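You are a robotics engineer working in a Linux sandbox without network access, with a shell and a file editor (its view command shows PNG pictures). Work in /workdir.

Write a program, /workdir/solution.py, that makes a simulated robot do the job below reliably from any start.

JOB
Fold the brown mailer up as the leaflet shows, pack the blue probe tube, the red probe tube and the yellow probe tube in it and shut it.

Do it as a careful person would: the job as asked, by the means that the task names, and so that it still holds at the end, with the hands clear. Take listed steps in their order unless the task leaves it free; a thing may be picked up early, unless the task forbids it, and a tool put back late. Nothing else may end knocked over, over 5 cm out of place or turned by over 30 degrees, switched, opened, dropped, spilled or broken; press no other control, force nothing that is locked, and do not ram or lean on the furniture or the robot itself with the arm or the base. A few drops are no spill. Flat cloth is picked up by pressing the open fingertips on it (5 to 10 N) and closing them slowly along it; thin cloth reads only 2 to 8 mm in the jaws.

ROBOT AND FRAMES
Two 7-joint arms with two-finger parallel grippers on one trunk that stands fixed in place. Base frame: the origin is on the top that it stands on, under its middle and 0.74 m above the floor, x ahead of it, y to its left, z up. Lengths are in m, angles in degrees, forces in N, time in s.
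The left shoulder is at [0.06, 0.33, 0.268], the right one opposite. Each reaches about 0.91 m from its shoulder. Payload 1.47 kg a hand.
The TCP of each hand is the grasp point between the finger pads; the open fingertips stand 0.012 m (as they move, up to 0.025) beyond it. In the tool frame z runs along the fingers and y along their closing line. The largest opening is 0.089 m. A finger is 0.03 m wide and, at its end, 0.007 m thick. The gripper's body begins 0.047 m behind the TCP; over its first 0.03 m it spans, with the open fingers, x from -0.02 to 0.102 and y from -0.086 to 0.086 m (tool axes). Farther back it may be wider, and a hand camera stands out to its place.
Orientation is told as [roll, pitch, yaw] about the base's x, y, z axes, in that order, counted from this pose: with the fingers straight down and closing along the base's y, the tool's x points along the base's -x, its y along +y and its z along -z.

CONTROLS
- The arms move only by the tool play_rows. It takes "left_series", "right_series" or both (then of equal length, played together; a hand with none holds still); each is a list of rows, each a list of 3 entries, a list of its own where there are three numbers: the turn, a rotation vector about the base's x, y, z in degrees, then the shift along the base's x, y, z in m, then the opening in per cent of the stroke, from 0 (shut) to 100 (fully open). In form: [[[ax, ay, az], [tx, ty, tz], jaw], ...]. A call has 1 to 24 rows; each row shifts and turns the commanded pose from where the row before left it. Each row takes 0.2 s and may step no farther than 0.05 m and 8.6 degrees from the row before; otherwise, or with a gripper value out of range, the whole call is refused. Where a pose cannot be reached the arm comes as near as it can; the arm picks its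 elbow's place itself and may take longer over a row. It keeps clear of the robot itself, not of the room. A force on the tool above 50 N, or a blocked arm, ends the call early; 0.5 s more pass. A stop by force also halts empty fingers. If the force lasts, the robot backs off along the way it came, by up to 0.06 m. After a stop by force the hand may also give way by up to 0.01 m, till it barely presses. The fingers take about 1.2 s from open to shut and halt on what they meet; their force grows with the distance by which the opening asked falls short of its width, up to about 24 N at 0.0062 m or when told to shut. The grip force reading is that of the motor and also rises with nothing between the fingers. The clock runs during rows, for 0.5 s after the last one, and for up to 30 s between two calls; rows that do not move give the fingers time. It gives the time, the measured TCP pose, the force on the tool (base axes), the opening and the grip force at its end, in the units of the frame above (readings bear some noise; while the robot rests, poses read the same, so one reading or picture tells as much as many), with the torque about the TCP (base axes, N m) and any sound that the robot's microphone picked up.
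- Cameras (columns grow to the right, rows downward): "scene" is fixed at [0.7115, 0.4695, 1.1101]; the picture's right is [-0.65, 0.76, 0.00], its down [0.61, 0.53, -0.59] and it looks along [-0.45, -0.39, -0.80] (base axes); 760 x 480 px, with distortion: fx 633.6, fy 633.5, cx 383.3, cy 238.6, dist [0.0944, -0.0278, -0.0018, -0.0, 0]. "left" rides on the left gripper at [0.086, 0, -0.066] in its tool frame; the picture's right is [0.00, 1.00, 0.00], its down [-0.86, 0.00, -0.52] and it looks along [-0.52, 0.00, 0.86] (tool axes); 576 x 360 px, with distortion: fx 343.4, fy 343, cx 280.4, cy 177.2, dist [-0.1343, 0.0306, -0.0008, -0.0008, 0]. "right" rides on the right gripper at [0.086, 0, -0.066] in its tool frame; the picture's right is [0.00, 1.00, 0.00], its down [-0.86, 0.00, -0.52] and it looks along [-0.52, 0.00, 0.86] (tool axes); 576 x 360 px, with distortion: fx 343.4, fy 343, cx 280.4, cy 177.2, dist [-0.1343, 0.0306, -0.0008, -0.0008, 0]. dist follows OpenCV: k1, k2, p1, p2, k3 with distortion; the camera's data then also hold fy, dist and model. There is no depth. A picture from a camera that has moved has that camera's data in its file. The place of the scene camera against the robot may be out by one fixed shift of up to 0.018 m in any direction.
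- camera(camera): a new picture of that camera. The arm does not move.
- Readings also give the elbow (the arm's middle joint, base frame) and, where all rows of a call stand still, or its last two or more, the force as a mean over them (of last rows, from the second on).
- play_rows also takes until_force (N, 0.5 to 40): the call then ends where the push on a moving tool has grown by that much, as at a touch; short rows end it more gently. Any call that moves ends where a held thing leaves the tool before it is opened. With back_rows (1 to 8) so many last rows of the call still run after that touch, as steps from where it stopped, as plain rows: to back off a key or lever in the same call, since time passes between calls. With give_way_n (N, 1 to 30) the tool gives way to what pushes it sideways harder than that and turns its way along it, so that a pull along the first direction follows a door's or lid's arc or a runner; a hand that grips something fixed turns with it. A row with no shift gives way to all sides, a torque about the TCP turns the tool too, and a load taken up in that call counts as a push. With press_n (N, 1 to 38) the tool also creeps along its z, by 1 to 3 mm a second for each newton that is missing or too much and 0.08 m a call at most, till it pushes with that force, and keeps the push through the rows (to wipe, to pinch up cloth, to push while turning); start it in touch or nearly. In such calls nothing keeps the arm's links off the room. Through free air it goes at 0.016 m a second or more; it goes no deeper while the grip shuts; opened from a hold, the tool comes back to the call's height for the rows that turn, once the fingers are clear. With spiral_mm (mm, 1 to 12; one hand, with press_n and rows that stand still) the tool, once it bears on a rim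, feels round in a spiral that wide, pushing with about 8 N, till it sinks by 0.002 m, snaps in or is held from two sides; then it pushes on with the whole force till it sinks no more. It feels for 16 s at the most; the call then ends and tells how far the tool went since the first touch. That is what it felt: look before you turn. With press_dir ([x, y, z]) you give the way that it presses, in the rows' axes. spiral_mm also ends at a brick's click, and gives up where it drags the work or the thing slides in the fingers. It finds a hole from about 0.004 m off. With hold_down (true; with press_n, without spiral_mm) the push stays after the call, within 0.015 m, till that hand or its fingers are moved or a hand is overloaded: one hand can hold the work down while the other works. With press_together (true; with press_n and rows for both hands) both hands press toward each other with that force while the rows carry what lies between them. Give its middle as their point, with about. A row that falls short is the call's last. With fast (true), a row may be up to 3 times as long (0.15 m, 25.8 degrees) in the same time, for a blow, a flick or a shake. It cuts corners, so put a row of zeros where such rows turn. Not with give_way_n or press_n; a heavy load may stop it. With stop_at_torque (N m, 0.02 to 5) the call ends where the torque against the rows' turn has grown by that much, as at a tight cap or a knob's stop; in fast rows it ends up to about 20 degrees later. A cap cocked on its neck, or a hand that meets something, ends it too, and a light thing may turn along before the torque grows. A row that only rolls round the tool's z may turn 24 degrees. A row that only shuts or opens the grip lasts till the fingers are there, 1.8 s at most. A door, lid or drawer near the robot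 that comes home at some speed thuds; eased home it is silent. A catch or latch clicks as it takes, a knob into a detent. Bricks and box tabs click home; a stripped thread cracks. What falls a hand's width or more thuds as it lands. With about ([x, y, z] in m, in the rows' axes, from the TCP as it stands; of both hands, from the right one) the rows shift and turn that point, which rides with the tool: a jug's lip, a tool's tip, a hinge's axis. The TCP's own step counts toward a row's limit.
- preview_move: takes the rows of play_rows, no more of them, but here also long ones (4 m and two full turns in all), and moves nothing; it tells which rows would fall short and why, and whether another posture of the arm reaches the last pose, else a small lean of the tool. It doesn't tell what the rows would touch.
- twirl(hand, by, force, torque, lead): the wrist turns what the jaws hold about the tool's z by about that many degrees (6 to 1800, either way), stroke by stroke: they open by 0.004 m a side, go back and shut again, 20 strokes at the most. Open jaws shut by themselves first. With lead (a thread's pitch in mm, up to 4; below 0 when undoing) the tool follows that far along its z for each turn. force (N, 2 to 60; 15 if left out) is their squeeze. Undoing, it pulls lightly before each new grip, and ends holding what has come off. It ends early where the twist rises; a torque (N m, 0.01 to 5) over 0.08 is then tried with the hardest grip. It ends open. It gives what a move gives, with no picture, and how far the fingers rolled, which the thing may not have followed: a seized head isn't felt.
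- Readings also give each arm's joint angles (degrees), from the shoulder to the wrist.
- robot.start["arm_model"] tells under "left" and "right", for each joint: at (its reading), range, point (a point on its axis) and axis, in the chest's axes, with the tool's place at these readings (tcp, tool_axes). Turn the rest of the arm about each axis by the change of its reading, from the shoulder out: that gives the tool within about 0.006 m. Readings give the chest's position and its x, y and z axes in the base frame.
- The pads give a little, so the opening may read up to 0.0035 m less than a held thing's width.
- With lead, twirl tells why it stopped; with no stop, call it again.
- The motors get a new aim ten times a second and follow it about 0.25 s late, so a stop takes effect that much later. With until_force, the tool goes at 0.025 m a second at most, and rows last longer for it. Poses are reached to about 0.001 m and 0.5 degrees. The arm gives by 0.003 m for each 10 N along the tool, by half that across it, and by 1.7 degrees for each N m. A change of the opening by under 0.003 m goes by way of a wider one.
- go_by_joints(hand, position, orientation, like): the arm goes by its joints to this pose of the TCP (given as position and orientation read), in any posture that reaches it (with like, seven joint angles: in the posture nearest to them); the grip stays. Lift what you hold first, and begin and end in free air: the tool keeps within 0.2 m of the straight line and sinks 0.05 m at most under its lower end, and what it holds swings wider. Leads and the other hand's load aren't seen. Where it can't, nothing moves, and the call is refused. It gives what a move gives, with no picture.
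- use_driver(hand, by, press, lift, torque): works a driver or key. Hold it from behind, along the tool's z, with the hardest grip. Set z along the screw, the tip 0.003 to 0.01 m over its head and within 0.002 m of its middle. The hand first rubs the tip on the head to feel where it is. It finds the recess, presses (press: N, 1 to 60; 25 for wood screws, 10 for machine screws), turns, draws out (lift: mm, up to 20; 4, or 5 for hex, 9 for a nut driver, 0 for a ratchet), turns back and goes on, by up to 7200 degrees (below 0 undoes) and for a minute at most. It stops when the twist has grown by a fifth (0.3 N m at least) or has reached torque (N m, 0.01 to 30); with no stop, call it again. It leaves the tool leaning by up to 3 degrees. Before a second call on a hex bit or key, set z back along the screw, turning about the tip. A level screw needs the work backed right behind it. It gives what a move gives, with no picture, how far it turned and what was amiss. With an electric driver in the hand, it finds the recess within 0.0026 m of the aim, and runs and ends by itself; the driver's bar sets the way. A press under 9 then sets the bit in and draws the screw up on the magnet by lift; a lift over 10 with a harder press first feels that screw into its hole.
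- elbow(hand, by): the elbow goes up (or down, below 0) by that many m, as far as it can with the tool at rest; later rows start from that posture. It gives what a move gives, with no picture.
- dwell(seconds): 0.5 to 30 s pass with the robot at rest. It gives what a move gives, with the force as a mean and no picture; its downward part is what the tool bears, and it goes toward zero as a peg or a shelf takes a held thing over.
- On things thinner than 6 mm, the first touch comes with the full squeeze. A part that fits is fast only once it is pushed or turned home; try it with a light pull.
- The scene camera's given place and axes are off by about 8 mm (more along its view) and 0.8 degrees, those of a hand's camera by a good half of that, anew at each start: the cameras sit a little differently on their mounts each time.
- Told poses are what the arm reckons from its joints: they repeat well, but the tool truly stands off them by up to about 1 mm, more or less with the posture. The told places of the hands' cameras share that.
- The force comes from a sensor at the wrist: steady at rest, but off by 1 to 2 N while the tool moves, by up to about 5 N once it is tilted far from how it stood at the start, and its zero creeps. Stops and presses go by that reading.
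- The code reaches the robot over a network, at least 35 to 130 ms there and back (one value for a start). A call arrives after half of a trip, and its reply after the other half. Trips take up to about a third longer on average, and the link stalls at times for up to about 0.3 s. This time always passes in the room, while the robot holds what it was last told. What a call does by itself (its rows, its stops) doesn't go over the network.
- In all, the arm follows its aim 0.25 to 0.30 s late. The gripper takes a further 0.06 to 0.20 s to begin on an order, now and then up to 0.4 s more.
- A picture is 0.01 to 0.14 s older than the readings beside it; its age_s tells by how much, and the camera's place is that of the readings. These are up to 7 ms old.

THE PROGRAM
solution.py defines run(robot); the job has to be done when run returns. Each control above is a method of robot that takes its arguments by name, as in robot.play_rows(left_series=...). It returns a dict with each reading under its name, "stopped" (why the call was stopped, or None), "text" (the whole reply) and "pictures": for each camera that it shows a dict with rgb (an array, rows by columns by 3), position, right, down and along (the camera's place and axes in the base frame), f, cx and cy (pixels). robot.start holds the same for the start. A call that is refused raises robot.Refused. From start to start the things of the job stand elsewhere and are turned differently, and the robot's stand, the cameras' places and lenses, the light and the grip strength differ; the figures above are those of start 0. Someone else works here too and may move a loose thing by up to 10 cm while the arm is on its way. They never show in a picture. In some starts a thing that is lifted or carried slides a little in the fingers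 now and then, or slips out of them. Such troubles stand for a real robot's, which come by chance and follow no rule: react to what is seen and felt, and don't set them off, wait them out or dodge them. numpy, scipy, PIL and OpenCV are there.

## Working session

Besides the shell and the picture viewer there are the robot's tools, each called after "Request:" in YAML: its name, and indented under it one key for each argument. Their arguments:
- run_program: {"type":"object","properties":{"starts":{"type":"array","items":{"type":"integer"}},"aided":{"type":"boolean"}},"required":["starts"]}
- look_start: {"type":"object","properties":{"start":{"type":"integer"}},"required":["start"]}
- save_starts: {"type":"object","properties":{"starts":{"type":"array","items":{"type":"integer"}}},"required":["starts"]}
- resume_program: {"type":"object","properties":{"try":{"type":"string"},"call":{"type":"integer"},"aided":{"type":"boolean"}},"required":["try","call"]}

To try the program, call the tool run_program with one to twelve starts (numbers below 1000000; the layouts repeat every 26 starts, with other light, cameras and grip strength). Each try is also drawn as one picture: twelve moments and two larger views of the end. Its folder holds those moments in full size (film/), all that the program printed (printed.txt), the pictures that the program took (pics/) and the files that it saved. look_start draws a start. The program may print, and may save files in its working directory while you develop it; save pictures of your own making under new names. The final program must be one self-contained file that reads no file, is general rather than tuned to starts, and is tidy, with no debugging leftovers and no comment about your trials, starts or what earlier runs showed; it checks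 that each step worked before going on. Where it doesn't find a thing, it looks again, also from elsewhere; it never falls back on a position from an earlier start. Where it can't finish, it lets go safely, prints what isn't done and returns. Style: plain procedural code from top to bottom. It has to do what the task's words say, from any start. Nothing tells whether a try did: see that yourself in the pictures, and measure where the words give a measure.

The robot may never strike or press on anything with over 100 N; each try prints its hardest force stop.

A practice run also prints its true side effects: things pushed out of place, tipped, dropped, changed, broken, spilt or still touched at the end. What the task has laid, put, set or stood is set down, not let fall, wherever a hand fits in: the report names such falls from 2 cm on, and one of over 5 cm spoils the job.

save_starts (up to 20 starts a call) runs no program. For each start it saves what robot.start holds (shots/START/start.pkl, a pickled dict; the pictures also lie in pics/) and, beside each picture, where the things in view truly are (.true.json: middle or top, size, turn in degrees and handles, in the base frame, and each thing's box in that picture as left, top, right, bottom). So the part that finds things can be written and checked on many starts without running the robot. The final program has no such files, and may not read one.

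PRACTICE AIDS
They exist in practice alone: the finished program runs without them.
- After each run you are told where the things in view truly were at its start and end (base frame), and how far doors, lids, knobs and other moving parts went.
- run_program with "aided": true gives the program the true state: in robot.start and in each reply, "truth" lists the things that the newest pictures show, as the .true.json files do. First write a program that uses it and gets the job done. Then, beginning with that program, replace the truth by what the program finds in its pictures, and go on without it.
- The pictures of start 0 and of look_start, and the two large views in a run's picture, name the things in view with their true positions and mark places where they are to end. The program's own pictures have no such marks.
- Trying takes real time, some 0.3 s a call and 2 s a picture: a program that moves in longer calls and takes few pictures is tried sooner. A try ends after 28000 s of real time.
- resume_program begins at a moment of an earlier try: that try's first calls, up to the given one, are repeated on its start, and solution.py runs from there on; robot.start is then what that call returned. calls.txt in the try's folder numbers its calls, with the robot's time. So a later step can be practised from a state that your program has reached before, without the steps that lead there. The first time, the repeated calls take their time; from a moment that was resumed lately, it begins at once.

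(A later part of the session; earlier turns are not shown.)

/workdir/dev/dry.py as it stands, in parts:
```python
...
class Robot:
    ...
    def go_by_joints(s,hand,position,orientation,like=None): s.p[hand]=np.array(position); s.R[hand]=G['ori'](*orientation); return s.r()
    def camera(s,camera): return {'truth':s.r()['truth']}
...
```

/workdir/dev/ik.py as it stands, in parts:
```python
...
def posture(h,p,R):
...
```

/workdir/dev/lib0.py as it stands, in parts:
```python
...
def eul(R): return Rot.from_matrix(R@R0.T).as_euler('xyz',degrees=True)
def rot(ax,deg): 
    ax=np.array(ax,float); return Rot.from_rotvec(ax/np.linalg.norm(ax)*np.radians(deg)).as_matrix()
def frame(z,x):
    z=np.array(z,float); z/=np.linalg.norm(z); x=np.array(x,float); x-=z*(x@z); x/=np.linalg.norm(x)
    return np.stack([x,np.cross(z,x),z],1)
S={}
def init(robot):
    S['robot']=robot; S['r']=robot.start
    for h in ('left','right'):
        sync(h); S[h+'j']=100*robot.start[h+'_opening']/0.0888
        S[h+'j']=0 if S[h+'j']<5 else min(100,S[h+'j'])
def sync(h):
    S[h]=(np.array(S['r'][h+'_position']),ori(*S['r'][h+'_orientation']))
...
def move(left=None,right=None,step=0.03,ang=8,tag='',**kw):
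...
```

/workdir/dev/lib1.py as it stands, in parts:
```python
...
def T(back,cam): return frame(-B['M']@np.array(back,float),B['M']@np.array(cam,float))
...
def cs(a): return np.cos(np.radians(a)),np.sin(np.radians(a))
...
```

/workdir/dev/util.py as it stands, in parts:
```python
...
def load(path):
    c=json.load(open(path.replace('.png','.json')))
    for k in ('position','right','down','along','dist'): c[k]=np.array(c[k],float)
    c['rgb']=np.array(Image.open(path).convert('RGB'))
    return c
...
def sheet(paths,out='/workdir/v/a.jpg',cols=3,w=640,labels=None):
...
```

```bash
cd /workdir; for n in 9 11 16 17 18 19 20 22 23 26; do echo "#### e$n"; cat dev/e$n.py; done; cat dev/dry.py; cat mk.sh last.sh
```

```text
#### e9
def run(robot):
    init(robot); S['q']=1
    setbox(*tbox()); edge=0.35
    Rh=T([0,0,1],[-1,0,0]); R=T(lean(0,42),[1,0,0])
    gop('left',P(180,25,120),R)
    gop('right',P(-30,0,100),Rh); jaw('left',0)
    hold('right',P(-30,0,3),Rh,100,22)
    front=lambda a:wall_push(49,1,58.5,25,R,a,48)
    p=front(-4)[0]
    move(left=[(p+[0.03,0,0.05],R,0),(p+[0.03,0,0],R,0),front(-4)])
    move(left=[front(a) for a in np.linspace(0,150,24)]); snap('left')
    robot.dwell(seconds=8)
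    move(left=[front(a) for a in np.linspace(140,60,6)]+[(np.array([0.55,0.25,0.15]),R)]); snap('left')
    setbox(*tbox()); up('right',0.12); S['q']=0
    Rp=T([0,0,1],[0,1,0])
    move(right=[(P(52,40,120),Rp,50),(P(52,40,45),Rp,50)]); robot.elbow(hand='right',by=0.3); jaw('right',0); snap('left'); info('right')
    carry('right',[(edge-0.075,0.16,90)]); snap('left')
    for a in (90,45,0,-45):
        carry('right',[(edge-0.085,0.16,b) for b in np.linspace(a,a-45,7)]); snap('left'); info('right')
        note(robot.elbow(hand='right',by=0.3)); info('right')
    snap('scene')
    jaw('right',50); snap('left')
    setbox(*tbox())
    up('right',0.12)
    Rh=T(lean(90,25),[0,1,0])
    move(right=[(P(14,190,120),Rh)]); info('right')
    hold('right',P(14,172,3),Rh,45,22,x=16)
    R=T(lean(180,38),[-1,0,0])
    back=lambda a:wall_push(49,-1,207,20,R,a,52)
    p=back(-4)[0]
    move(left=[(p+[0.03,0,0.05],R,0),(p+[0.03,0,0],R,0),back(-4)]); info('left')
    for a0,a1 in ((0,15),(15,40),(40,90),(90,120),(120,140),(140,155)):
        move(left=[back(a) for a in np.linspace(a0,a1,8)]); snap('left')
    snap('scene'); info('left')
    move(left=[back(a) for a in np.linspace(140,65,12)]); snap('left'); snap('scene')
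#### e11
def ear(h,sv,su,R,top=175,wall=80,z=24,rho=30,chunks=((-12,45),(45,90),(90,135),(135,175),(175,190))):
    Rl=B['M'].T@R
    pts=np.array([[x,y,0] for x in(-16,16) for y in(-7,7)]+[[x,y,-d] for x in(-16,16) for y in(-13,13) for d in (10,24)])@Rl.T
    def pose(a):
        c,s=cs(a); e=np.array([-su*s,sv*c,0]); n=np.array([su*c,sv*s,0])
        H=np.array([su*(49+(z+8)/np.tan(np.radians(wall))),sv*116,z])
        k=pts[np.argmin(pts@n)]
        q=H+e*rho+n*(1.5-k@n)
        return tip(P(*q),R,0)
    p=pose(-15)[0]
    move(**{h:[(p-R[:,2]*0.09,R,0),pose(-15)]})
    for a0,a1 in chunks:
        move(**{h:[pose(a) for a in np.linspace(a0,a1,6)]}); snap(h)
    S['robot'].dwell(seconds=3)
    move(**{h:[pose(a) for a in np.linspace(a1,120,6)]+[(pose(120)[0]-R[:,2]*0.09,R)]}); snap(h)
def run(robot):
    init(robot); S['q']=1
    setbox(*tbox(snap('scene'))); edge=0.35
    Rh=T(lean(90,25),[0,1,0])
    move(right=[(P(20,190,120),Rh,35)])
    hold('right',P(20,174,3),Rh,35,22,x=16)
    R=T(lean(180,38),[-1,0,0])
    back=lambda a:wall_push(49,-1,np.interp(a,[95,125],[207,58]),20,R,a,52)
    p=back(-4)[0]
    move(left=[(p+[0.03,0,0.05],R,0),(p+[0.03,0,0],R,0),back(-4)])
    for a0,a1 in ((0,95),(95,125),(125,152)):
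        move(left=[back(a) for a in np.linspace(a0,a1,12)]); snap('left')
    robot.dwell(seconds=8)
    move(left=[wall_push(49,-1,58,20,R,a,52) for a in np.linspace(140,100,4)]+[(P(-200,20,100),R)]); snap('left')
    up('right',0.14); setbox(*tbox(snap('scene')))
    Rp=T([0,0,1],[0,1,0])
    move(right=[(P(52,40,140),Rp,40),(P(52,40,45),Rp,40)]); jaw('right',0)
    carry('right',[(edge-0.085,0.15,b) for b in np.linspace(-90,0,13)]); jaw('right',40); up('right',0.13)
    setbox(*tbox(snap('left')))
    Rh=T([0,0,1],[0,-1,0])
    gop('right',P(5,-45,130),Rh); jaw('right',0)
    Re=T([0,0,1],[0,1,0])
    move(left=[(np.array([0.52,0.25,0.2]),Re),(P(65,150,150),Re)])
    hold('right',P(5,-45,3),Rh,0,20); snap('scene')
    ear('left',1,1,Re,wall=81)
    Re=T(lean(45,35),lean(45,90))
    move(left=[(P(0,230,150),Re)])
    ear('left',1,-1,Re,wall=80); snap('scene')
#### e16
def run(robot):
    init(robot); S['q']=2; S['leftj']=0
    setbox(*tbox(snap('scene')))
    for su in (1,-1):
        p=wallpose(1,su,50); o=(p[0]+B['M'][:,1]*0.07+Z*0.02,p[1])
        move(left=[o,p,wallpose(1,su,75),wallpose(1,su,93)],step=0.015); snap('left')
        robot.dwell(seconds=5)
        move(left=[p,o]); snap('left')
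    W=rollway(1); W=[rollpose(1,*w) for w in W]
    move(left=[rollpose(1,230,60,30,45),rollpose(1,265,20,30,45),rollpose(1,262,-30,35,45),W[0]])
    for a,b in ((1,15),(15,18),(18,20),(20,22),(22,23)):
        move(left=W[a:b],step=0.01); snap('left')
    S['q']=0
    move(left=[rollpose(1,110,16,0,11)]*3); snap('left')
    move(left=[rollpose(1,110,16,0,11)[:2]+(8.5,)]*3); snap('left')
    jaw('left',30); snap('left'); up('left',0.15); snap('left'); snap('scene')
#### e17
def run(robot):
    init(robot); S['q']=0; S['leftj']=30
    setbox(*tbox(snap('scene')))
    R=T(lean(0,10),[1,0,0])
    move(left=[tip(P(0,114,90),R),tip(P(0,114,74),R)]); snap('left')
    move(left=[tip(P(0,114,58),R)],step=0.004,until_force=2); snap('left')
    for f in (8,15,25):
        r=move(left=[S['left']]*6,press_n=f,press_dir=[0,0,-1]); snap('left')
    print([k for k in r.keys()])
    up('left',0.15); snap('left')
    move(left=[(P(20,60,170),T(lean(0,10),[0,-1,0]))]); snap('left')
#### e18
def run(robot):
    init(robot); S['q']=2; S['rightj']=0
    setbox(*tbox(snap('scene')))
    carry('right',[(0.235,0.125,b) for b in (190,205)])
    jaw('right',40); up('right',0.10); setbox(*tbox(snap('scene')))
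    Rh=T(lean(90,8),[1,0,0])
    move(right=[(P(25,40,110),Rh,0),(P(14,65,70),Rh,0)]); info('right')
    p=earpose(-1,-1,-15)
    gop('left',np.array([0.52,0.25,0.25]),T([0,0,1],[1,0,0]))
    hold('right',P(14,65,3),Rh,0,20); setbox(*tbox(snap('scene')))
    move(left=[(p[0]-p[1][:,2]*0.06+Z*0.1,p[1])]); info('left')
    side(-1); snap('scene')
#### e19
def run(robot):
    init(robot); S['q']=2; S['rightj']=0; S['leftj']=45/.888
    setbox(*tbox(snap('scene'))); sv=-1
    W=[(86,48,4,40),(90,36,2,33),(95,27,0,26),(100,23,0,21),(104,23,0,16),(108,25,0,12),(110,26,0,9)]
    W=[rollpose(sv,*w) for w in W]
    move(left=W[:4],step=0.01); snap('left')
    move(left=W[4:6],step=0.01); snap('left')
    p=rollpose(sv,110.5,26,0,10)
    move(left=[(p[0],p[1],0)]); snap('left')
    move(left=[(p[0]-Z*0.006,p[1],0)],step=0.002); snap('left')
    jaw('left',30); up('left',0.13); snap('left')
    wing(sv); info('left'); snap('scene')
#### e20
def tube(name):
    for c in ('scene','right'):
        for t in S['robot'].camera(camera=c)['truth']:
            if t['name'].startswith(name): return np.array(t['centre']),(t['yaw']+90)%180-90
def run(robot):
    init(robot); S['q']=2; S['rightj']=0; S['leftj']=0
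    setbox(*tbox(snap('scene'))); sv=-1
    R=T(lean(0,10),[1,0,0])
    move(left=[tip(P(10,150*sv,120),R),tip(P(8,113*sv,90),R),tip(P(8,113*sv,72),R)])
    move(left=[tip(P(8,113*sv,58),R)],step=0.004,until_force=2); snap('left')
    move(left=[S['left']]*8,press_n=14,press_dir=[0,0,-1]); snap('left')
    move(left=[tip(P(8,113*sv,90),R),tip(P(10,190*sv,130),R)])
    p=wingpose(sv,70); move(left=[(p[0]-p[1][:,2]*0.05+Z*0.03,p[1]),p]+[wingpose(sv,a) for a in np.linspace(80,168,8)]); snap('left')
    robot.dwell(seconds=4)
    move(left=[wingpose(sv,a) for a in np.linspace(160,70,6)]+[(p[0]-p[1][:,2]*0.05+Z*0.03,p[1])]); snap('left')
    move(left=[(np.array([0.52,0.25,0.22]),T([0,0,1],[1,0,0]))])
    Rp=T([0,0,1],[0,1,0])
    move(right=[(P(20,40,70),S['right'][1]),(P(30,0,110),S['right'][1]),(P(52,-60,110),Rp,35)]); setbox(*tbox(snap('scene')))
    move(right=[(P(49,-60,110),Rp,35),(P(49,-60,45),Rp,35)]); jaw('right',0); info('right')
    carry('right',[(0.25,0.14,b) for b in np.linspace(200,100,14)]); robot.elbow(hand='right',by=0.3)
    carry('right',[(0.255,0.14,b) for b in np.linspace(100,0,14)]); info('right')
    move(right=[S['right']]*5,press_n=12,hold_down=True,press_dir=[0,0,-1])
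    setbox(*tbox(snap('scene')))
    gop('left',np.array([0.52,0.25,0.25]),T([0,0,1],[1,0,0]))
    wing(1,168); info('left')
    move(left=[(np.array([0.52,0.3,0.25]),T([0,0,1],[1,0,0]))])
    jaw('right',35); up('right',0.13); setbox(*tbox(snap('scene')))
    c,a=tube('red'); d=np.array([*cs(a),0]); R=frame(-Z,d)
    move(right=[(np.array([0.25,-0.1,0.15]),R,45),(c+Z*0.12,R,45)]); info('right'); snap('right')
    move(right=[tip(c+Z*0.001,R,20)[:2]+(45,)]); jaw('right',14); up('right',0.14); print(robot.dwell(seconds=1)['right_contact_force']); snap('right')
    R=T([0,0,1],[0,1,0])
    move(right=[tip(P(70,0,110),R,20)[:2],tip(P(14,0,100),R,20)[:2],tip(P(14,0,50),R,20)[:2]]); snap('right')
    r=move(right=[tip(P(14,0,10),R,20)[:2]],step=0.004,until_force=1.5); snap('right'); print('tips',(S['right'][0][2]-tipz(20))*1000,r['stopped'],r['right_contact_force'],r['right_ft_torque']); snap('scene')
#### e22
def run(robot):
    init(robot); S['q']=2; S['rightj']=14; S['leftj']=0
    R=T([0,0,1],[0,1,0]) if 0 else None
    setbox(*tbox(snap('scene'))); R=T([0,0,1],[0,1,0])
    jaw('right',25); up('right',0.10); shove(); setbox(*tbox(snap('scene')))
    for name in ('blue','yellow'):
        c,a=tube(name); d=np.array([*cs(a),0]); Rt=frame(-Z,d); R=T([0,0,1],[0,1,0])
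        move(right=[(P(70,0,130),R,45),(np.array([0.25,-0.1,0.15]),Rt,45),(c+Z*0.08,Rt,45),tip(c+Z*0.001,Rt,20)[:2]+(45,)]); jaw('right',14); up('right',0.14)
        move(right=[tip(P(70,0,110),R,20)[:2],tip(P(15,0,95),R,20)[:2],tip(P(15,0,28),R,20)[:2]])
        move(right=[tip(P(15,0,13),R,20)[:2]],step=0.004,until_force=1.5); print('tips',(S['right'][0][2]-tipz(20))*1000)
        jaw('right',25); up('right',0.10); snap('right')
        if name=='blue': shove()
        setbox(*tbox(snap('scene')))
    Rp=T([0,0,1],[0,1,0])
    move(right=[(P(49,-40,110),Rp,35),(P(49,-40,48),Rp,35)]); jaw('right',0)
    carry('right',[(0.25+0.035*k,0.14-0.10*k,90*k) for k in np.linspace(0.05,1,14)]); jaw('right',35); up('right',0.12); snap('right')
    setbox(*tbox(snap('scene')))
    Rh=T(lean(-90,15),[0,-1,0])
    move(right=[(P(49,-130,130),Rp,70),(P(10,-150,130),T(lean(-90,15),[1,0,0]),70),(P(5,-150,120),Rh,70)]); info('right')
    hold('right',P(5,-120.5,62),Rh,70,15,x=-11); info('right'); setbox(*tbox(snap('scene')))
    p=straddle(30,60,30,r=80)
    gop('left',np.array([0.5,0.2,0.28]),p[1]); move(left=[p]); info('left'); snap('left')
    move(left=[straddle(30,60,30)]); move(left=[straddle(30,6,30)]); snap('left'); info('left')
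    for a0,a1 in ((35,65),(65,100)):
        move(left=[straddle(a,6,30) for a in np.linspace(a0,a1,6)]); snap('scene')
    info('left'); robot.dwell(seconds=4)
    move(left=[straddle(a,6,30) for a in np.linspace(95,65,5)]+[straddle(65,20,30),straddle(65,20,30,r=75)]); snap('scene')
#### e23
def run(robot):
    init(robot); S['q']=2; S['rightj']=70
    setbox(*tbox(snap('scene'))); v=30
    p=straddle(30,70,v); p=(p[0]+P(-8,0,0)-P(0,0,0),p[1],p[2])
    move(left=[(p[0]+Z*0.07,p[1],p[2]),p]); snap('left'); info('left')
    move(left=[straddle(30,6,v)]); snap('left')
    for a0,a1 in ((35,65),(65,100)):
        move(left=[straddle(a,6,v) for a in np.linspace(a0,a1,6)]); snap('scene')
    robot.dwell(seconds=4)
    move(left=[straddle(a,6,v) for a in np.linspace(95,65,5)]+[straddle(65,20,v),straddle(65,20,v,r=75)]); snap('scene')
    c=lambda lam,phi,r=40:corner(lam,phi,95+r*np.cos(np.radians(phi)),r,v,86)
    p=c(25,90); o=(p[0]+P(-25,0,0)-P(0,0,0),p[1],100)
    move(left=[(o[0]+Z*0.07,o[1],100),o]); snap('scene')
    for w in (c(25,80),c(25,100),c(25,125),c(25,145),c(25,168)):
        move(left=[w],step=0.01); snap('scene')
    robot.dwell(seconds=5)
    move(left=[c(25,140),c(25,120),c(25,100)[:2]+(80,)]); snap('scene')
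#### e26
def run(robot):
    init(robot); S['q']=2; S['rightj']=70
    move(right=[S['right']]*5,press_n=26,hold_down=True,press_dir=[0,0,-1])
    setbox(*tbox(snap('scene'))); v=-20
    b=lambda lam,phi,w=65,th=14,r=32:finger(lidpt(lam,95,phi,r,86),1,th,w,v)
    k=lambda lam,phi,s=70,r=27:corner(lam,phi,s,r,v,91)
    p=b(2,40)
    move(left=[(p[0]+Z*0.05,p[1],p[2]),p])
    move(left=[b(5,62),b(9,80),b(15,105),b(15,116,55,5,29),k(20,118)],step=0.01); snap('scene')
    for w in (k(34,118),k(48,120)):
        move(left=[w],step=0.006); snap('scene')
    setbox(*tbox(snap('scene')))
    for w in (k(60,122),k(68,122,62,24),k(73,120,58,21)):
        move(left=[w],step=0.006); snap('scene')
    a=lambda lam,s,th,w:finger(lidpt(lam,s,bw=91),-1,th,w,v)
    move(left=[a(74,58,20,38),a(75,58,5,45),a(77,60,-5,60)],step=0.01); snap('scene')
    for lam in (84,91):
        move(left=[a(lam,68,-5,60)],step=0.004,until_force=20); snap('scene')
    r=move(left=[S['left']]*8,press_n=14,press_dir=[0,0,-1]); snap('scene')
    robot.dwell(seconds=5); snap('scene')
    p,R=S['left']
    move(left=[(p+Z*0.012,R)],step=0.003); snap('scene')
    up('left',0.16); snap('scene'); robot.dwell(seconds=5); snap('scene')
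# kinematic dry run of an experiment: python3 dev/dry.py x y yaw [left pose] 
import sys, numpy as np, runpy
from scipy.spatial.transform import Rotation as Rot
G=runpy.run_path('/workdir/solution.py')
x,y,yaw=map(float,sys.argv[1:4])
class Robot:
    class Refused(Exception): pass
    def __init__(s):
        s.p={'left':np.array([0.5,0.25,0.2]),'right':np.array([0.3,-0.1,0.2])}; s.R={h:G['R0'] for h in s.p}; s.j={h:0 for h in s.p}; s.n=0; s.start=s.r()
    def r(s):
        s.n+=1
        d={'time_s':0,'text':'','stopped':None,'pictures':{},'truth':[{'name':'brown mailer','centre':[x,y,0],'yaw':yaw}]+[{'name':c+' probe tube','centre':[0.2,-0.2,0.009],'yaw':178} for c in('blue','red','yellow')]}
        for h in s.p: d.update({h+'_position':s.p[h].round(4).tolist(),h+'_orientation':G['eul'](s.R[h]).tolist(),h+'_contact_force':[0,0,0],h+'_ft_torque':[0,0,0],h+'_opening':s.j[h]*0.000888,h+'_gripper_force':0,h+'_joint angles':[0]*7,h+'_elbow':[0]*3})
        return d
    def play_rows(s,**k):
        for h in s.p:
            rows=k.get(h+'_series') or []; assert len(rows)<=24
            for a,t,j in rows:
                assert np.linalg.norm(t)<=0.05 and np.linalg.norm(a)<=8.6 and 0<=j<=100
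                s.p[h]=s.p[h]+t; s.R[h]=Rot.from_rotvec(a,degrees=True).as_matrix()@s.R[h]; s.j[h]=j
        return s.r()
    def go_by_joints(s,hand,position,orientation,like=None): s.p[hand]=np.array(position); s.R[hand]=G['ori'](*orientation); return s.r()
    def camera(s,camera): return {'truth':s.r()['truth']}
    def dwell(s,seconds): return s.r()
    def elbow(s,hand,by): return s.r()
import io,contextlib
r=Robot()
with contextlib.redirect_stdout(io.StringIO()): G['run'](r)
print('dry ok',r.n)
#!/bin/bash
cd /workdir; cat "$@" > solution.py
#!/bin/bash
# last.sh [n pics] [cols] [w]
cd /workdir; d=$(ls -d runs/* | sort -V | tail -1); echo $d; cut -c1-250 $d/printed.txt | tail -${4:-80}; cd dev; python3 -c "
from util import *
f=sorted([x for x in glob.glob('../$d/pics/*.png') if not os.path.basename(x).startswith('000')])
if f: sheet(f[-${1:-9}:],cols=${2:-3},w=${3:-576})"
```

```bash
cd /workdir; ls shots/0 shots/0/pics; cat shots/0/pics/000_scene.true.json | head -c 3500; echo; cat shots/0/pics/000_left.json; python3 -c "
import pickle;d=pickle.load(open('shots/0/start.pkl','rb'));print(d.keys());print(d['pictures']['left'].keys());print(d['text'][:1500])"
```

```text
shots/0:
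pics
start.pkl

shots/0/pics:
000_left.json
000_left.png
000_left.true.json
000_right.json
000_right.png
000_right.true.json
000_scene.json
000_scene.png
000_scene.true.json
{"time_s": 0.0, "things": [{"name": "brown mailer", "centre": [0.207, 0.118, 0.002], "size": [0.238, 0.098, 0.003], "yaw": 102.0, "tilt": 0, "foot_top_z": [0.0, 0.003], "box": [354, 270, 485, 362]}, {"name": "blue probe tube", "centre": [0.084, -0.105, 0.009], "size": [0.204, 0.018, 0.018], "yaw": 178.0, "tilt": 0, "foot_top_z": [0.0, 0.018], "box": [342, 189, 411, 247]}, {"name": "brown mailer inside", "top": [0.203, 0.117, 0.003], "size": [0.194, 0.071], "yaw": 102.0}, {"name": "red probe tube", "centre": [0.188, -0.213, 0.009], "size": [0.204, 0.018, 0.018], "yaw": 176.0, "tilt": 0, "foot_top_z": [0.0, 0.018], "box": [269, 190, 345, 248]}, {"name": "yellow probe tube", "centre": [0.219, -0.29, 0.009], "size": [0.204, 0.018, 0.018], "yaw": -180.0, "tilt": 0, "foot_top_z": [0.0, 0.018], "box": [234, 207, 269, 239]}, {"name": "brown mailer left front ear", "centre": [0.311, -0.001, 0.002], "handles": [[0.31, -0.017, 0.002]], "moves": "turns", "axis": [-0.98, -0.2, 0.0], "pivot": [0.309, 0.021, 0.002], "now": -0.0, "shut_open": [90.0, 0.0], "box": [326, 299, 354, 329]}, {"name": "brown mailer front wall", "centre": [0.284, 0.134, 0.002], "moves": "turns", "axis": [0.2, -0.98, 0.0], "pivot": [0.255, 0.128, 0.002], "now": 0.0, "shut_open": [90.0, 0.0], "box": [339, 307, 463, 388]}, {"name": "brown mailer left outer wall", "centre": [0.238, -0.028, 0.002], "moves": "turns", "axis": [-0.98, -0.2, 0.0], "pivot": [0.232, 0.001, 0.002], "now": -0.0, "shut_open": [90.0, 0.0], "box": [328, 258, 379, 307]}, {"name": "brown mailer left wall top", "centre": [0.245, -0.06, 0.002], "moves": "turns", "axis": [-0.98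, -0.2, 0.0], "pivot": [0.244, -0.056, 0.002], "now": -0.0, "shut_open": [90.0, 0.0], "box": [327, 259, 354, 293]}, {"name": "brown mailer left inner wall", "centre": [0.251, -0.091, 0.002], "handles": [[0.255, -0.112, 0.002]], "moves": "turns", "axis": [-0.98, -0.2, 0.0], "pivot": [0.245, -0.063, 0.002], "now": 0.0, "shut_open": [90.0, 0.0], "box": [304, 253, 335, 291]}, {"name": "brown mailer left back ear", "centre": [0.16, -0.032, 0.002], "handles": [[0.167, -0.047, 0.002]], "moves": "turns", "axis": [-0.98, -0.2, 0.0], "pivot": [0.154, -0.012, 0.002], "now": 0.0, "shut_open": [90.0, 0.0], "box": [363, 247, 394, 270]}, {"name": "brown mailer right front ear", "centre": [0.255, 0.268, 0.002], "handles": [[0.248, 0.283, 0.002]], "moves": "turns", "axis": [0.98, 0.2, 0.0], "pivot": [0.261, 0.248, 0.002], "now": -0.0, "shut_open": [90.0, 0.0], "box": [449, 362, 483, 391]}, {"name": "brown mailer back wall", "centre": [0.13, 0.102, 0.002], "moves": "turns", "axis": [-0.2, 0.98, 0.0], "pivot": [0.159, 0.108, 0.002], "now": -0.0, "shut_open": [90.0, 0.0], "box": [380, 250, 496, 320]}, {"name": "brown mailer right outer wall", "centre": [0.177, 0.264, 0.002], "moves": "turns", "axis": [0.98, 0.2, 0.0], "pivot": [0.183, 0.235, 0.002], "now": -0.0, "shut_open": [90.0, 0.0], "box": [463, 321, 515, 378]}]}
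{"position": [0.3033, 0.0395, 0.3922], "right": [-0.0009, 1.0, -0.0003], "down": [0.8557, 0.001, 0.5175], "along": [0.5175, 0.0002, -0.8557], "f": 343.4, "cx": 280.4, "cy": 177.2, "fy": 343.0, "dist": [-0.1343, 0.0306, -0.0008, -0.0008, 0], "model": "radial", "age_s": 0.039}dict_keys(['stopped', 'text', 'time_s', 'left_position', 'left_orientation', 'left_contact_force', 'left_ft_torque', 'left_opening', 'left_gripper_force', 'left_joint angles', 'left_elbow', 'right_position', 'right_orientation', 'right_contact_force', 'right_ft_torque', 'right_opening', 'right_gripper_force', 'right_joint angles', 'right_elbow', 'chest position', 'chest axes', 'pictures', 'arm_model'])
dict_keys(['position', 'right', 'down', 'along', 'f', 'cx', 'cy', 'fy', 'dist', 'model', 'age_s', 'rgb'])
time_s: 0.0
left_position: [0.3895, 0.0393, 0.3258]
left_orientation: [0.0, 0.0, 0.0]
left_contact_force: [0.0, 0.0, 0.0]
left_ft_torque: [0.0, 0.0, 0.0]
left_opening: 0.0888
left_gripper_force: 0.0
left_joint angles: [32.5, -7.9, 8.3, 109.3, 1.1, 78.4, -139.6]
left_elbow: [0.0661, 0.3179, 0.5652]
right_position: [0.4823, -0.3103, 0.2319]
right_orientation: [0.0, 0.0, 0.0]
right_contact_force: [0.0, 0.0, 0.0]
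right_ft_torque: [0.0, 0.0, 0.0]
right_opening: 0.0888
right_gripper_force: 0.1
right_joint angles: [82.0, -30.7, -68.8, 124.3, -30.3, 70.5, -152.7]
right_elbow: [0.09, -0.4688, 0.53]
chest position: [0.0, -0.0001, 0.268]
chest axes: [[1.0, -0.0002, 0.0], [0.0002, 1.0, 0.0], [0.0, 0.0, 1.0]]
```

```bash
cd /workdir/dev; python3 -c "
from util import *
f=[]
for s in (0,1,2,13):
    f+=[f'../shots/{s}/pics/000_{c}.png' for c in ('scene','left','right')]
sheet(f,cols=3,w=620,labels=[x[9:] for x in f])"
```

```text
(no output)
```

View /workdir/v/a.jpg

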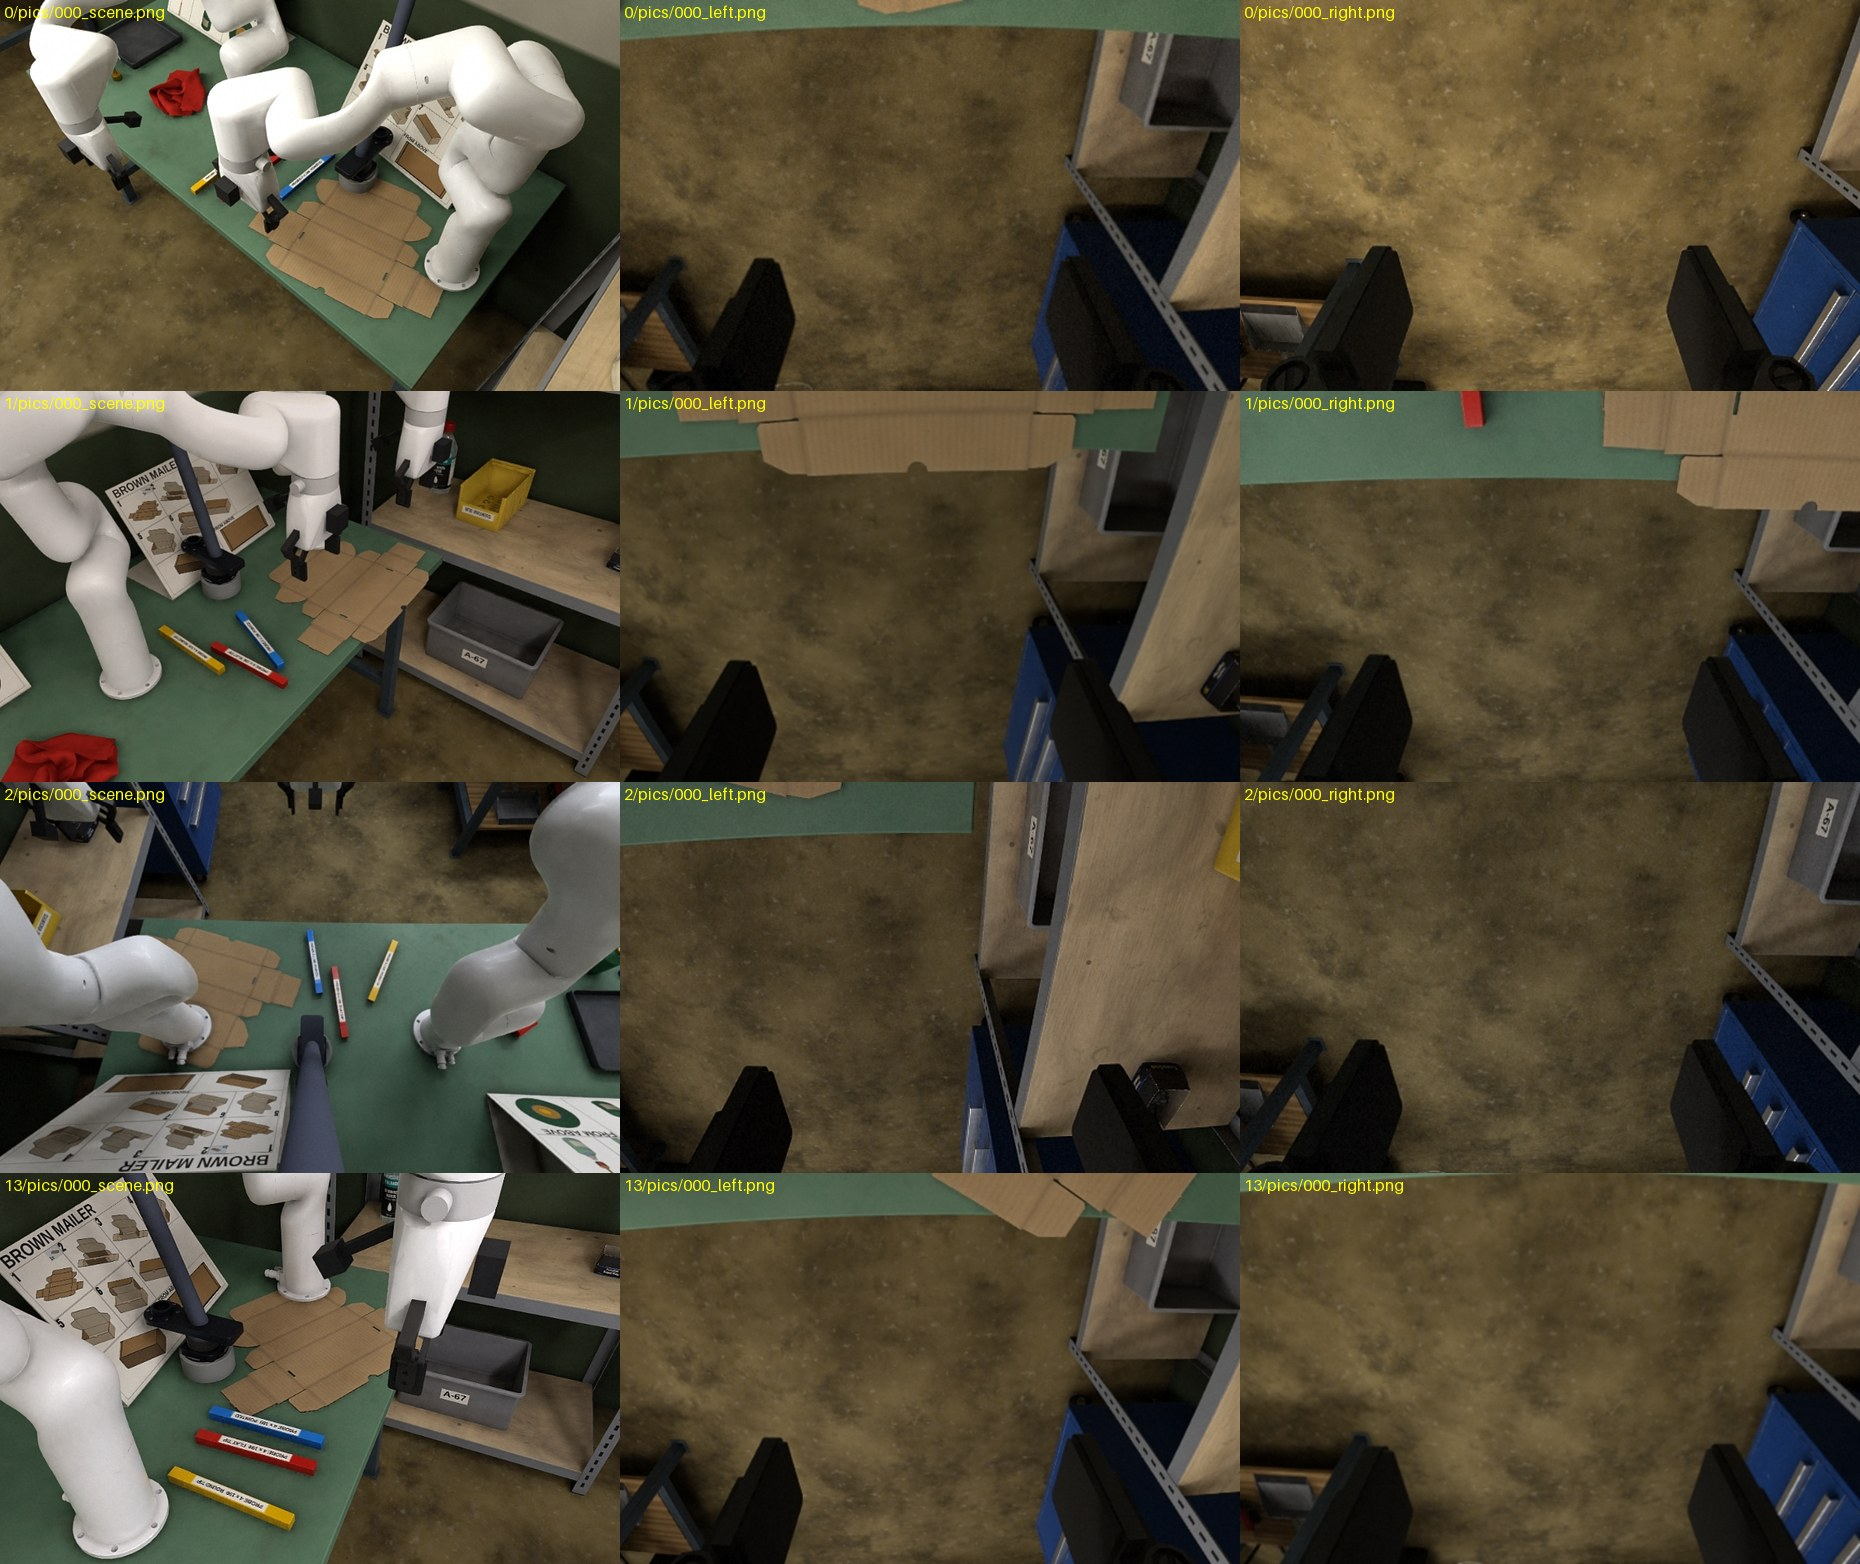

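```bash
cd /workdir/dev; cat > g2.py <<'E'
from util import *
def unproj(c,uv,z=0):
    K=np.array([[c['f'],0,c['cx']],[0,c['fy'],c['cy']],[0,0,1]])
    n=cv2.undistortPoints(np.asarray(uv,np.float64).reshape(-1,1,2),K,c['dist']).reshape(-1,2)
    d=n[:,:1]*c['right']+n[:,1:]*c['down']+c['along']
    return c['position']+d*((z-c['position'][2])/d[:,2:])
for s in range(26):
    d=pickle.load(open(f'../shots/{s}/start.pkl','rb')); T={}
    out=[]
    for cam in ('scene','left','right'):
        c=load(f'../shots/{s}/pics/000_{cam}.png')
        for t in json.load(open(f'../shots/{s}/pics/000_{cam}.true.json'))['things']:
            if 'centre' in t and 'yaw' in t: T[t['name']]=t
        a=cv2.GaussianBlur(c['rgb'],(0,0),1).astype(float)
        g=(a[...,1]>1.15*a[...,0])&(a[...,1]>50)&(a[...,1]>a[...,2])
        if g.sum()<1500: out.append('   -   '); continue
        n,lab,st,_=cv2.connectedComponentsWithStats(g.astype(np.uint8)); m=np.isin(lab,[i for i in range(1,n) if st[i,4]>800])
        v,u=np.nonzero(m)
        if len(u)==0: out.append('   -   '); continue
        P=unproj(c,np.c_[u,v]); out.append('%.3f,%.2f'%(np.percentile(P[:,0],99.7),np.percentile(P[:,1],99.9)))
    m=T['brown mailer']
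    print(s,m['centre'][:2],m['yaw'],out,'L',np.round(d['left_position'],2).tolist(),'R',np.round(d['right_position'],2).tolist(),[(k[0],*t['centre'][:2],int((t['yaw']+90)%180-90)) for k,t in T.items() if 'tube' in k])
E
python3 g2.py
```

```text
0 [0.207, 0.118] 102.0 ['0.341,0.42', '0.347,0.38', '   -   '] L [0.39, 0.04, 0.33] R [0.48, -0.31, 0.23] [('b', 0.084, -0.105, -2), ('r', 0.188, -0.213, -4), ('y', 0.219, -0.29, 0)]
1 [0.317, 0.208] 91.0 ['0.417,0.51', '0.399,0.46', '0.397,0.05'] L [0.41, 0.21, 0.32] R [0.38, -0.09, 0.31] [('b', 0.21, -0.09, -19), ('r', 0.244, -0.163, 3), ('y', 0.109, -0.205, -2)]
2 [0.23, 0.277] 74.0 ['0.394,0.52', '0.400,0.52', '   -   '] L [0.43, 0.48, 0.28] R [0.49, 0.0, 0.31] [('b', 0.26, -0.003, 9), ('r', 0.14, -0.073, 7), ('y', 0.234, -0.202, -24)]
3 [0.235, 0.157] 95.0 ['0.353,0.43', '   -   ', '   -   '] L [0.44, 0.16, 0.25] R [0.44, -0.16, 0.24] [('b', 0.075, -0.072, -1), ('r', 0.234, -0.173, 25), ('y', 0.205, -0.264, 6)]
4 [0.184, 0.163] 89.0 ['0.347,0.42', '   -   ', '0.346,0.11'] L [0.44, 0.15, 0.29] R [0.41, -0.22, 0.32] [('b', 0.136, -0.116, -18), ('r', 0.109, -0.197, 0), ('y', 0.152, -0.24, 3)]
5 [0.27, 0.134] 90.0 ['0.359,0.45', '   -   ', '0.359,-0.43'] L [0.45, 0.09, 0.28] R [0.43, -0.3, 0.29] [('b', 0.093, -0.12, 1), ('r', 0.178, -0.173, -7), ('y', 0.231, -0.255, -2)]
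6 [0.256, 0.165] 122.0 ['0.391,0.46', '0.399,0.46', '0.397,-0.04'] L [0.37, 0.13, 0.32] R [0.42, -0.19, 0.24] [('b', 0.174, -0.09, 8), ('r', 0.253, -0.156, 10), ('y', 0.256, -0.253, 18)]
7 [0.256, 0.184] 83.0 ['0.385,0.47', '0.399,0.46', '0.401,0.15'] L [0.44, 0.15, 0.28] R [0.44, -0.15, 0.28] [('b', 0.195, -0.108, -1), ('r', 0.155, -0.16, -6), ('y', 0.163, -0.238, -10)]
8 [0.243, 0.173] 65.0 ['0.393,0.49', '0.399,0.46', '0.397,0.23'] L [0.41, 0.22, 0.32] R [0.37, -0.13, 0.33] [('b', 0.22, -0.078, 26), ('r', 0.209, -0.163, -1), ('y', 0.251, -0.243, 15)]
9 [0.222, 0.214] 100.0 ['0.352,0.47', '0.353,0.47', '   -   '] L [0.41, 0.22, 0.28] R [0.45, -0.11, 0.25] [('b', 0.168, -0.084, 13), ('r', 0.136, -0.161, 0), ('y', 0.179, -0.237, 10)]
10 [0.279, 0.094] 88.0 ['0.351,0.43', '0.345,0.41', '0.346,-0.06'] L [0.39, 0.06, 0.33] R [0.39, -0.25, 0.34] [('b', 0.107, -0.112, -10), ('r', 0.091, -0.179, -7), ('y', 0.199, -0.264, 1)]
11 [0.188, 0.224] 100.0 ['0.374,0.41', '   -   ', '   -   '] L [0.41, 0.39, 0.32] R [0.56, -0.04, 0.27] [('b', 0.164, -0.038, -14), ('r', 0.144, -0.133, -11), ('y', 0.135, -0.239, -11)]
12 [0.222, 0.214] 99.0 ['0.369,0.49', '0.355,0.47', '0.348,0.28'] L [0.37, 0.34, 0.31] R [0.39, -0.06, 0.32] [('b', 0.205, -0.058, 3), ('r', 0.057, -0.114, -5), ('y', 0.084, -0.177, -2)]
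13 [0.213, 0.135] 61.0 ['0.353,0.48', '0.356,0.42', '0.350,0.13'] L [0.38, 0.08, 0.32] R [0.41, -0.2, 0.32] [('b', 0.176, -0.109, 2), ('r', 0.184, -0.163, 3), ('y', 0.188, -0.251, -2)]
14 [0.23, 0.164] 65.0 ['0.368,0.48', '0.345,0.46', '   -   '] L [0.37, 0.12, 0.33] R [0.44, -0.14, 0.28] [('b', 0.227, -0.124, 0), ('r', 0.211, -0.166, 0), ('y', 0.135, -0.216, -4)]
15 [0.219, 0.167] 57.0 ['0.352,2.88', '   -   ', '   -   '] L [0.43, 0.17, 0.26] R [0.44, -0.14, 0.3] [('b', 0.234, -0.066, 33), ('r', 0.175, -0.166, 1), ('y', 0.206, -0.229, 6)]
16 [0.232, 0.162] 85.0 ['0.640,1.35', '   -   ', '0.355,0.06'] L [0.42, 0.18, 0.23] R [0.42, -0.2, 0.25] [('b', 0.173, -0.105, -6), ('r', 0.125, -0.156, 0), ('y', 0.136, -0.213, -12)]
17 [0.192, 0.214] 78.0 ['0.305,0.47', '   -   ', '   -   '] L [0.4, 0.28, 0.3] R [0.53, -0.07, 0.27] [('b', 0.037, -0.095, -3), ('r', 0.095, -0.153, -3), ('y', 0.133, -0.226, -9)]
18 [0.222, 0.152] 91.0 ['0.392,0.46', '0.396,0.46', '0.390,0.22'] L [0.37, 0.14, 0.31] R [0.37, -0.14, 0.32] [('b', 0.24, -0.108, -1), ('r', 0.177, -0.148, 1), ('y', 0.208, -0.235, -24)]
19 [0.235, 0.196] 75.0 ['0.361,2.65', '0.345,0.46', '   -   '] L [0.39, 0.24, 0.28] R [0.44, -0.14, 0.24] [('b', 0.184, -0.106, 5), ('r', 0.097, -0.161, -2), ('y', 0.056, -0.205, 0)]
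20 [0.166, 0.147] 99.0 ['0.299,0.53', '   -   ', '   -   '] L [0.38, 0.1, 0.32] R [0.51, -0.27, 0.24] [('b', 0.14, -0.108, -1), ('r', 0.097, -0.17, -2), ('y', 0.141, -0.239, -3)]
21 [0.2, 0.184] 74.0 ['0.302,0.49', '   -   ', '   -   '] L [0.5, 0.34, 0.28] R [0.37, -0.11, 0.33] [('b', 0.13, -0.103, 4), ('r', 0.035, -0.153, 1), ('y', 0.046, -0.198, 0)]
22 [0.162, 0.161] 91.0 ['0.336,0.46', '0.346,0.45', '   -   '] L [0.37, 0.12, 0.3] R [0.43, -0.17, 0.25] [('b', 0.216, -0.107, 8), ('r', 0.19, -0.158, -2), ('y', 0.161, -0.257, 0)]
23 [0.27, 0.193] 91.0 ['0.386,0.48', '0.398,0.46', '0.392,0.15'] L [0.42, 0.2, 0.27] R [0.43, -0.16, 0.29] [('b', 0.227, -0.08, -7), ('r', 0.227, -0.146, -2), ('y', 0.233, -0.197, 7)]
24 [0.181, 0.149] 100.0 ['0.354,0.42', '   -   ', '0.356,0.11'] L [0.44, 0.13, 0.24] R [0.43, -0.18, 0.28] [('b', 0.19, -0.108, -1), ('r', 0.138, -0.168, -3), ('y', 0.113, -0.221, 1)]
25 [0.286, 0.176] 66.0 ['154.871,502.71', '0.396,0.46', '0.401,0.14'] L [0.43, 0.17, 0.26] R [0.44, -0.13, 0.24] [('b', 0.256, -0.095, 8), ('r', 0.235, -0.166, 3), ('y', 0.231, -0.22, 7)]
```

```bash
cd /workdir; cat runs/*/printed.txt | grep -o "\['.*'\]" | sed 's/[0-9.-]\+/N/g' | tr ',' '\n' | sort | uniq -c | sort -rn | head -50; head -c 1500 runs/039_start5/calls.txt; tail -5 runs/039_start5/calls.txt; ls runs/039_start5
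```

```text
     72  N
     40  N]'
     10  up to N N'
      9 ['stops so far: N
      8 ['the left forearm leant on something
      8  the hardest at N N']
      7 ['stopped in row N (right hand): the held thing left the tool; the commanded pose is now the measured ']
      7 ['right hand out of reach
      5 ['left hand out of reach
      5  the hardest at N N'
      5  'stopped in row N (left hand): the arm was blocked (forearm on something outside); the commanded pose']
      4 ['time_s: N'
      4 ['robot']
      4  approached as far as the arm can: row N']
      4  N]"
      4  'stops so far: N
      4  'right_position: [N
      4  'right_orientation: [N
      4  'right_opening: N'
      4  'right_joint angles: [N
      4  'right_elbow: [N
      4  'right_contact_force: [N
      4  'left_position: [N
      4  'left_orientation: [N
      4  'left_opening: N'
      4  'left_joint angles: [N
      4  'left_elbow: [N
      4  'left_contact_force: [N
      3 ['stopped in row N (left hand): the force on the tool passed its limit at N N (the readings are from ']
      3  approached as far as the arm can: row N (row N: the arm would meet the othe']
      3  "left joints allow a turn about the tool's z of: [N
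      2 ['stopped'
      2 ['stopped in row N (right hand): the force on the tool changed by as much as was asked; the commanded pose now l']
      2 ['stopped in row N (left hand): the held thing left the tool; the commanded pose is now the measured o']
      2 ['heard: click']
      2  approached as far as the arm can: row N (row N: the arm would meet the other']
      2  'truth'
      2  'time_s'
      2  'text'
      2  'stopped in row N (right hand): the force on the tool passed its limit at N N (the readings are from']
      2  'stopped in row N (right hand): the force on the tool passed its limit at N N (the readings are from after the stop); the commanded pose is now the measured one']
      2  'stopped in row N (left hand): the force on the tool passed its limit at N N (the readings are from after the stop); the commanded pose is now the measured one']
      2  'right_position'
      2  'right_orientation'
      2  'right_opening'
      2  'right_joint angles'
      2  'right_gripper_force'
      2  'right_ft_torque'
      2  'right_elbow'
      2  'right_contact_force'
1 4.0 s go_by_joints
2 5.8 s go_by_joints
3 7.8 s play_rows
4 9.0 s play_rows
5 10.3 s play_rows
6 11.9 s play_rows
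7 13.9 s play_rows
8 19.3 s play_rows
9 19.4 s camera
10 27.9 s dwell
11 31.3 s play_rows
12 31.4 s camera
13 32.8 s play_rows
14 36.4 s play_rows
15 37.3 s elbow
16 38.9 s play_rows
17 39.0 s camera
18 40.0 s play_rows
19 40.0 s camera
20 42.0 s play_rows
21 42.1 s camera
22 43.0 s elbow
23 45.0 s play_rows
24 45.1 s camera
25 46.2 s elbow
26 48.2 s play_rows
27 48.3 s camera
28 49.2 s elbow
29 51.2 s play_rows
30 51.2 s camera
31 52.1 s elbow
32 52.2 s camera
33 53.6 s play_rows
34 53.7 s camera
35 54.9 s play_rows
36 55.0 s camera
37 56.8 s play_rows
38 58.2 s play_rows
39 59.6 s play_rows
40 61.2 s play_rows
41 63.8 s play_rows
42 68.0 s play_rows
43 68.0 s camera
44 71.1 s play_rows
45 71.1 s camera
46 74.1 s play_rows
47 74.2 s camera
48 82.8 s dwell
49 85.2 s play_rows
50 85.2 s camera
51 86.2 s play_rows
52 87.7 s play_rows
53 87.8 s camera
54 90.2 s play_rows
55 91.8 s play_rows
56 95.0 s play_rows
57 96.2 s play_rows
58 97.6 s play_rows
59 97.7 s camera
60 97.7 s camera
61 100.5 s go_by_joints
62 101.9 s play_rows
63 104.6 s go_by_joints
64 104.6 s camera
65 106.0 s play_rows
66 107.2 s play_rows
67 108.8 s play_rows
68 108.8 s camera
69 108.9 s camera
70 110.7 s play_rows
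71 110.8 s camera
72 113.4 s play_rows
73 113.5 s camera
74 116.1 s play_rows
75 116.2 s camera
76 119.7 s dwell
77 122.1 s play_rows
78 122.2 s camera
79 124.4 s play_rows
80 124.5 355 512.1 s camera
356 513.3 s play_rows
357 513.4 s camera
358 519.0 s dwell
359 519.0 s camera
calls.txt
film
film.png
pics
printed.txt
solution.py
```

```bash
cd /workdir; cat > dev/e30.py <<'E'
def run(robot):
    init(robot); S['q']=2
    V=lambda az,t=0:frame(-rot([-np.sin(np.radians(az)),np.cos(np.radians(az)),0],t+1e-9)@Z,[*cs(az),0])
    def g(h,p,R):
        q,e=posture(h,np.array(p,float),R)
        try: r=robot.go_by_joints(hand=h,position=list(p),orientation=eul(R).tolist(),like=np.round(q,1).tolist())
        except robot.Refused as x: print('refused',h,p,x); return
        S['r']=r; sync(h)
        if r['stopped']: print(r['text'])
    g('right',[0.42,-0.2,0.25],V(0)); robot.camera(camera='right')
    g('left',[0.42,0.17,0.25],V(0)); robot.camera(camera='left')
    move(left=[(np.array([0.28,0.05,0.24]),V(-90))]); robot.camera(camera='left')
    move(left=[(np.array([0.38,0.26,0.20]),V(40,10))]); robot.camera(camera='left')
    move(left=[(np.array([0.52,0.30,0.27]),V(0))])
    move(right=[(np.array([0.41,0.05,0.25]),V(0))]); robot.camera(camera='right')
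    move(right=[(np.array([0.27,0.03,0.24]),V(-90))]); robot.camera(camera='right')
    move(right=[(np.array([0.33,0.10,0.22]),V(70))]); robot.camera(camera='right')
    r=robot.preview_move(right_series=[[[0,0,0],[-0.27,-0.3,-0.2],50]])
    print({k:v for k,v in r.items() if k!='truth'})
E
./mk.sh dev/lib0.py dev/ik.py dev/lib1.py dev/lib2.py dev/e30.py
```

```text
(no output)
```

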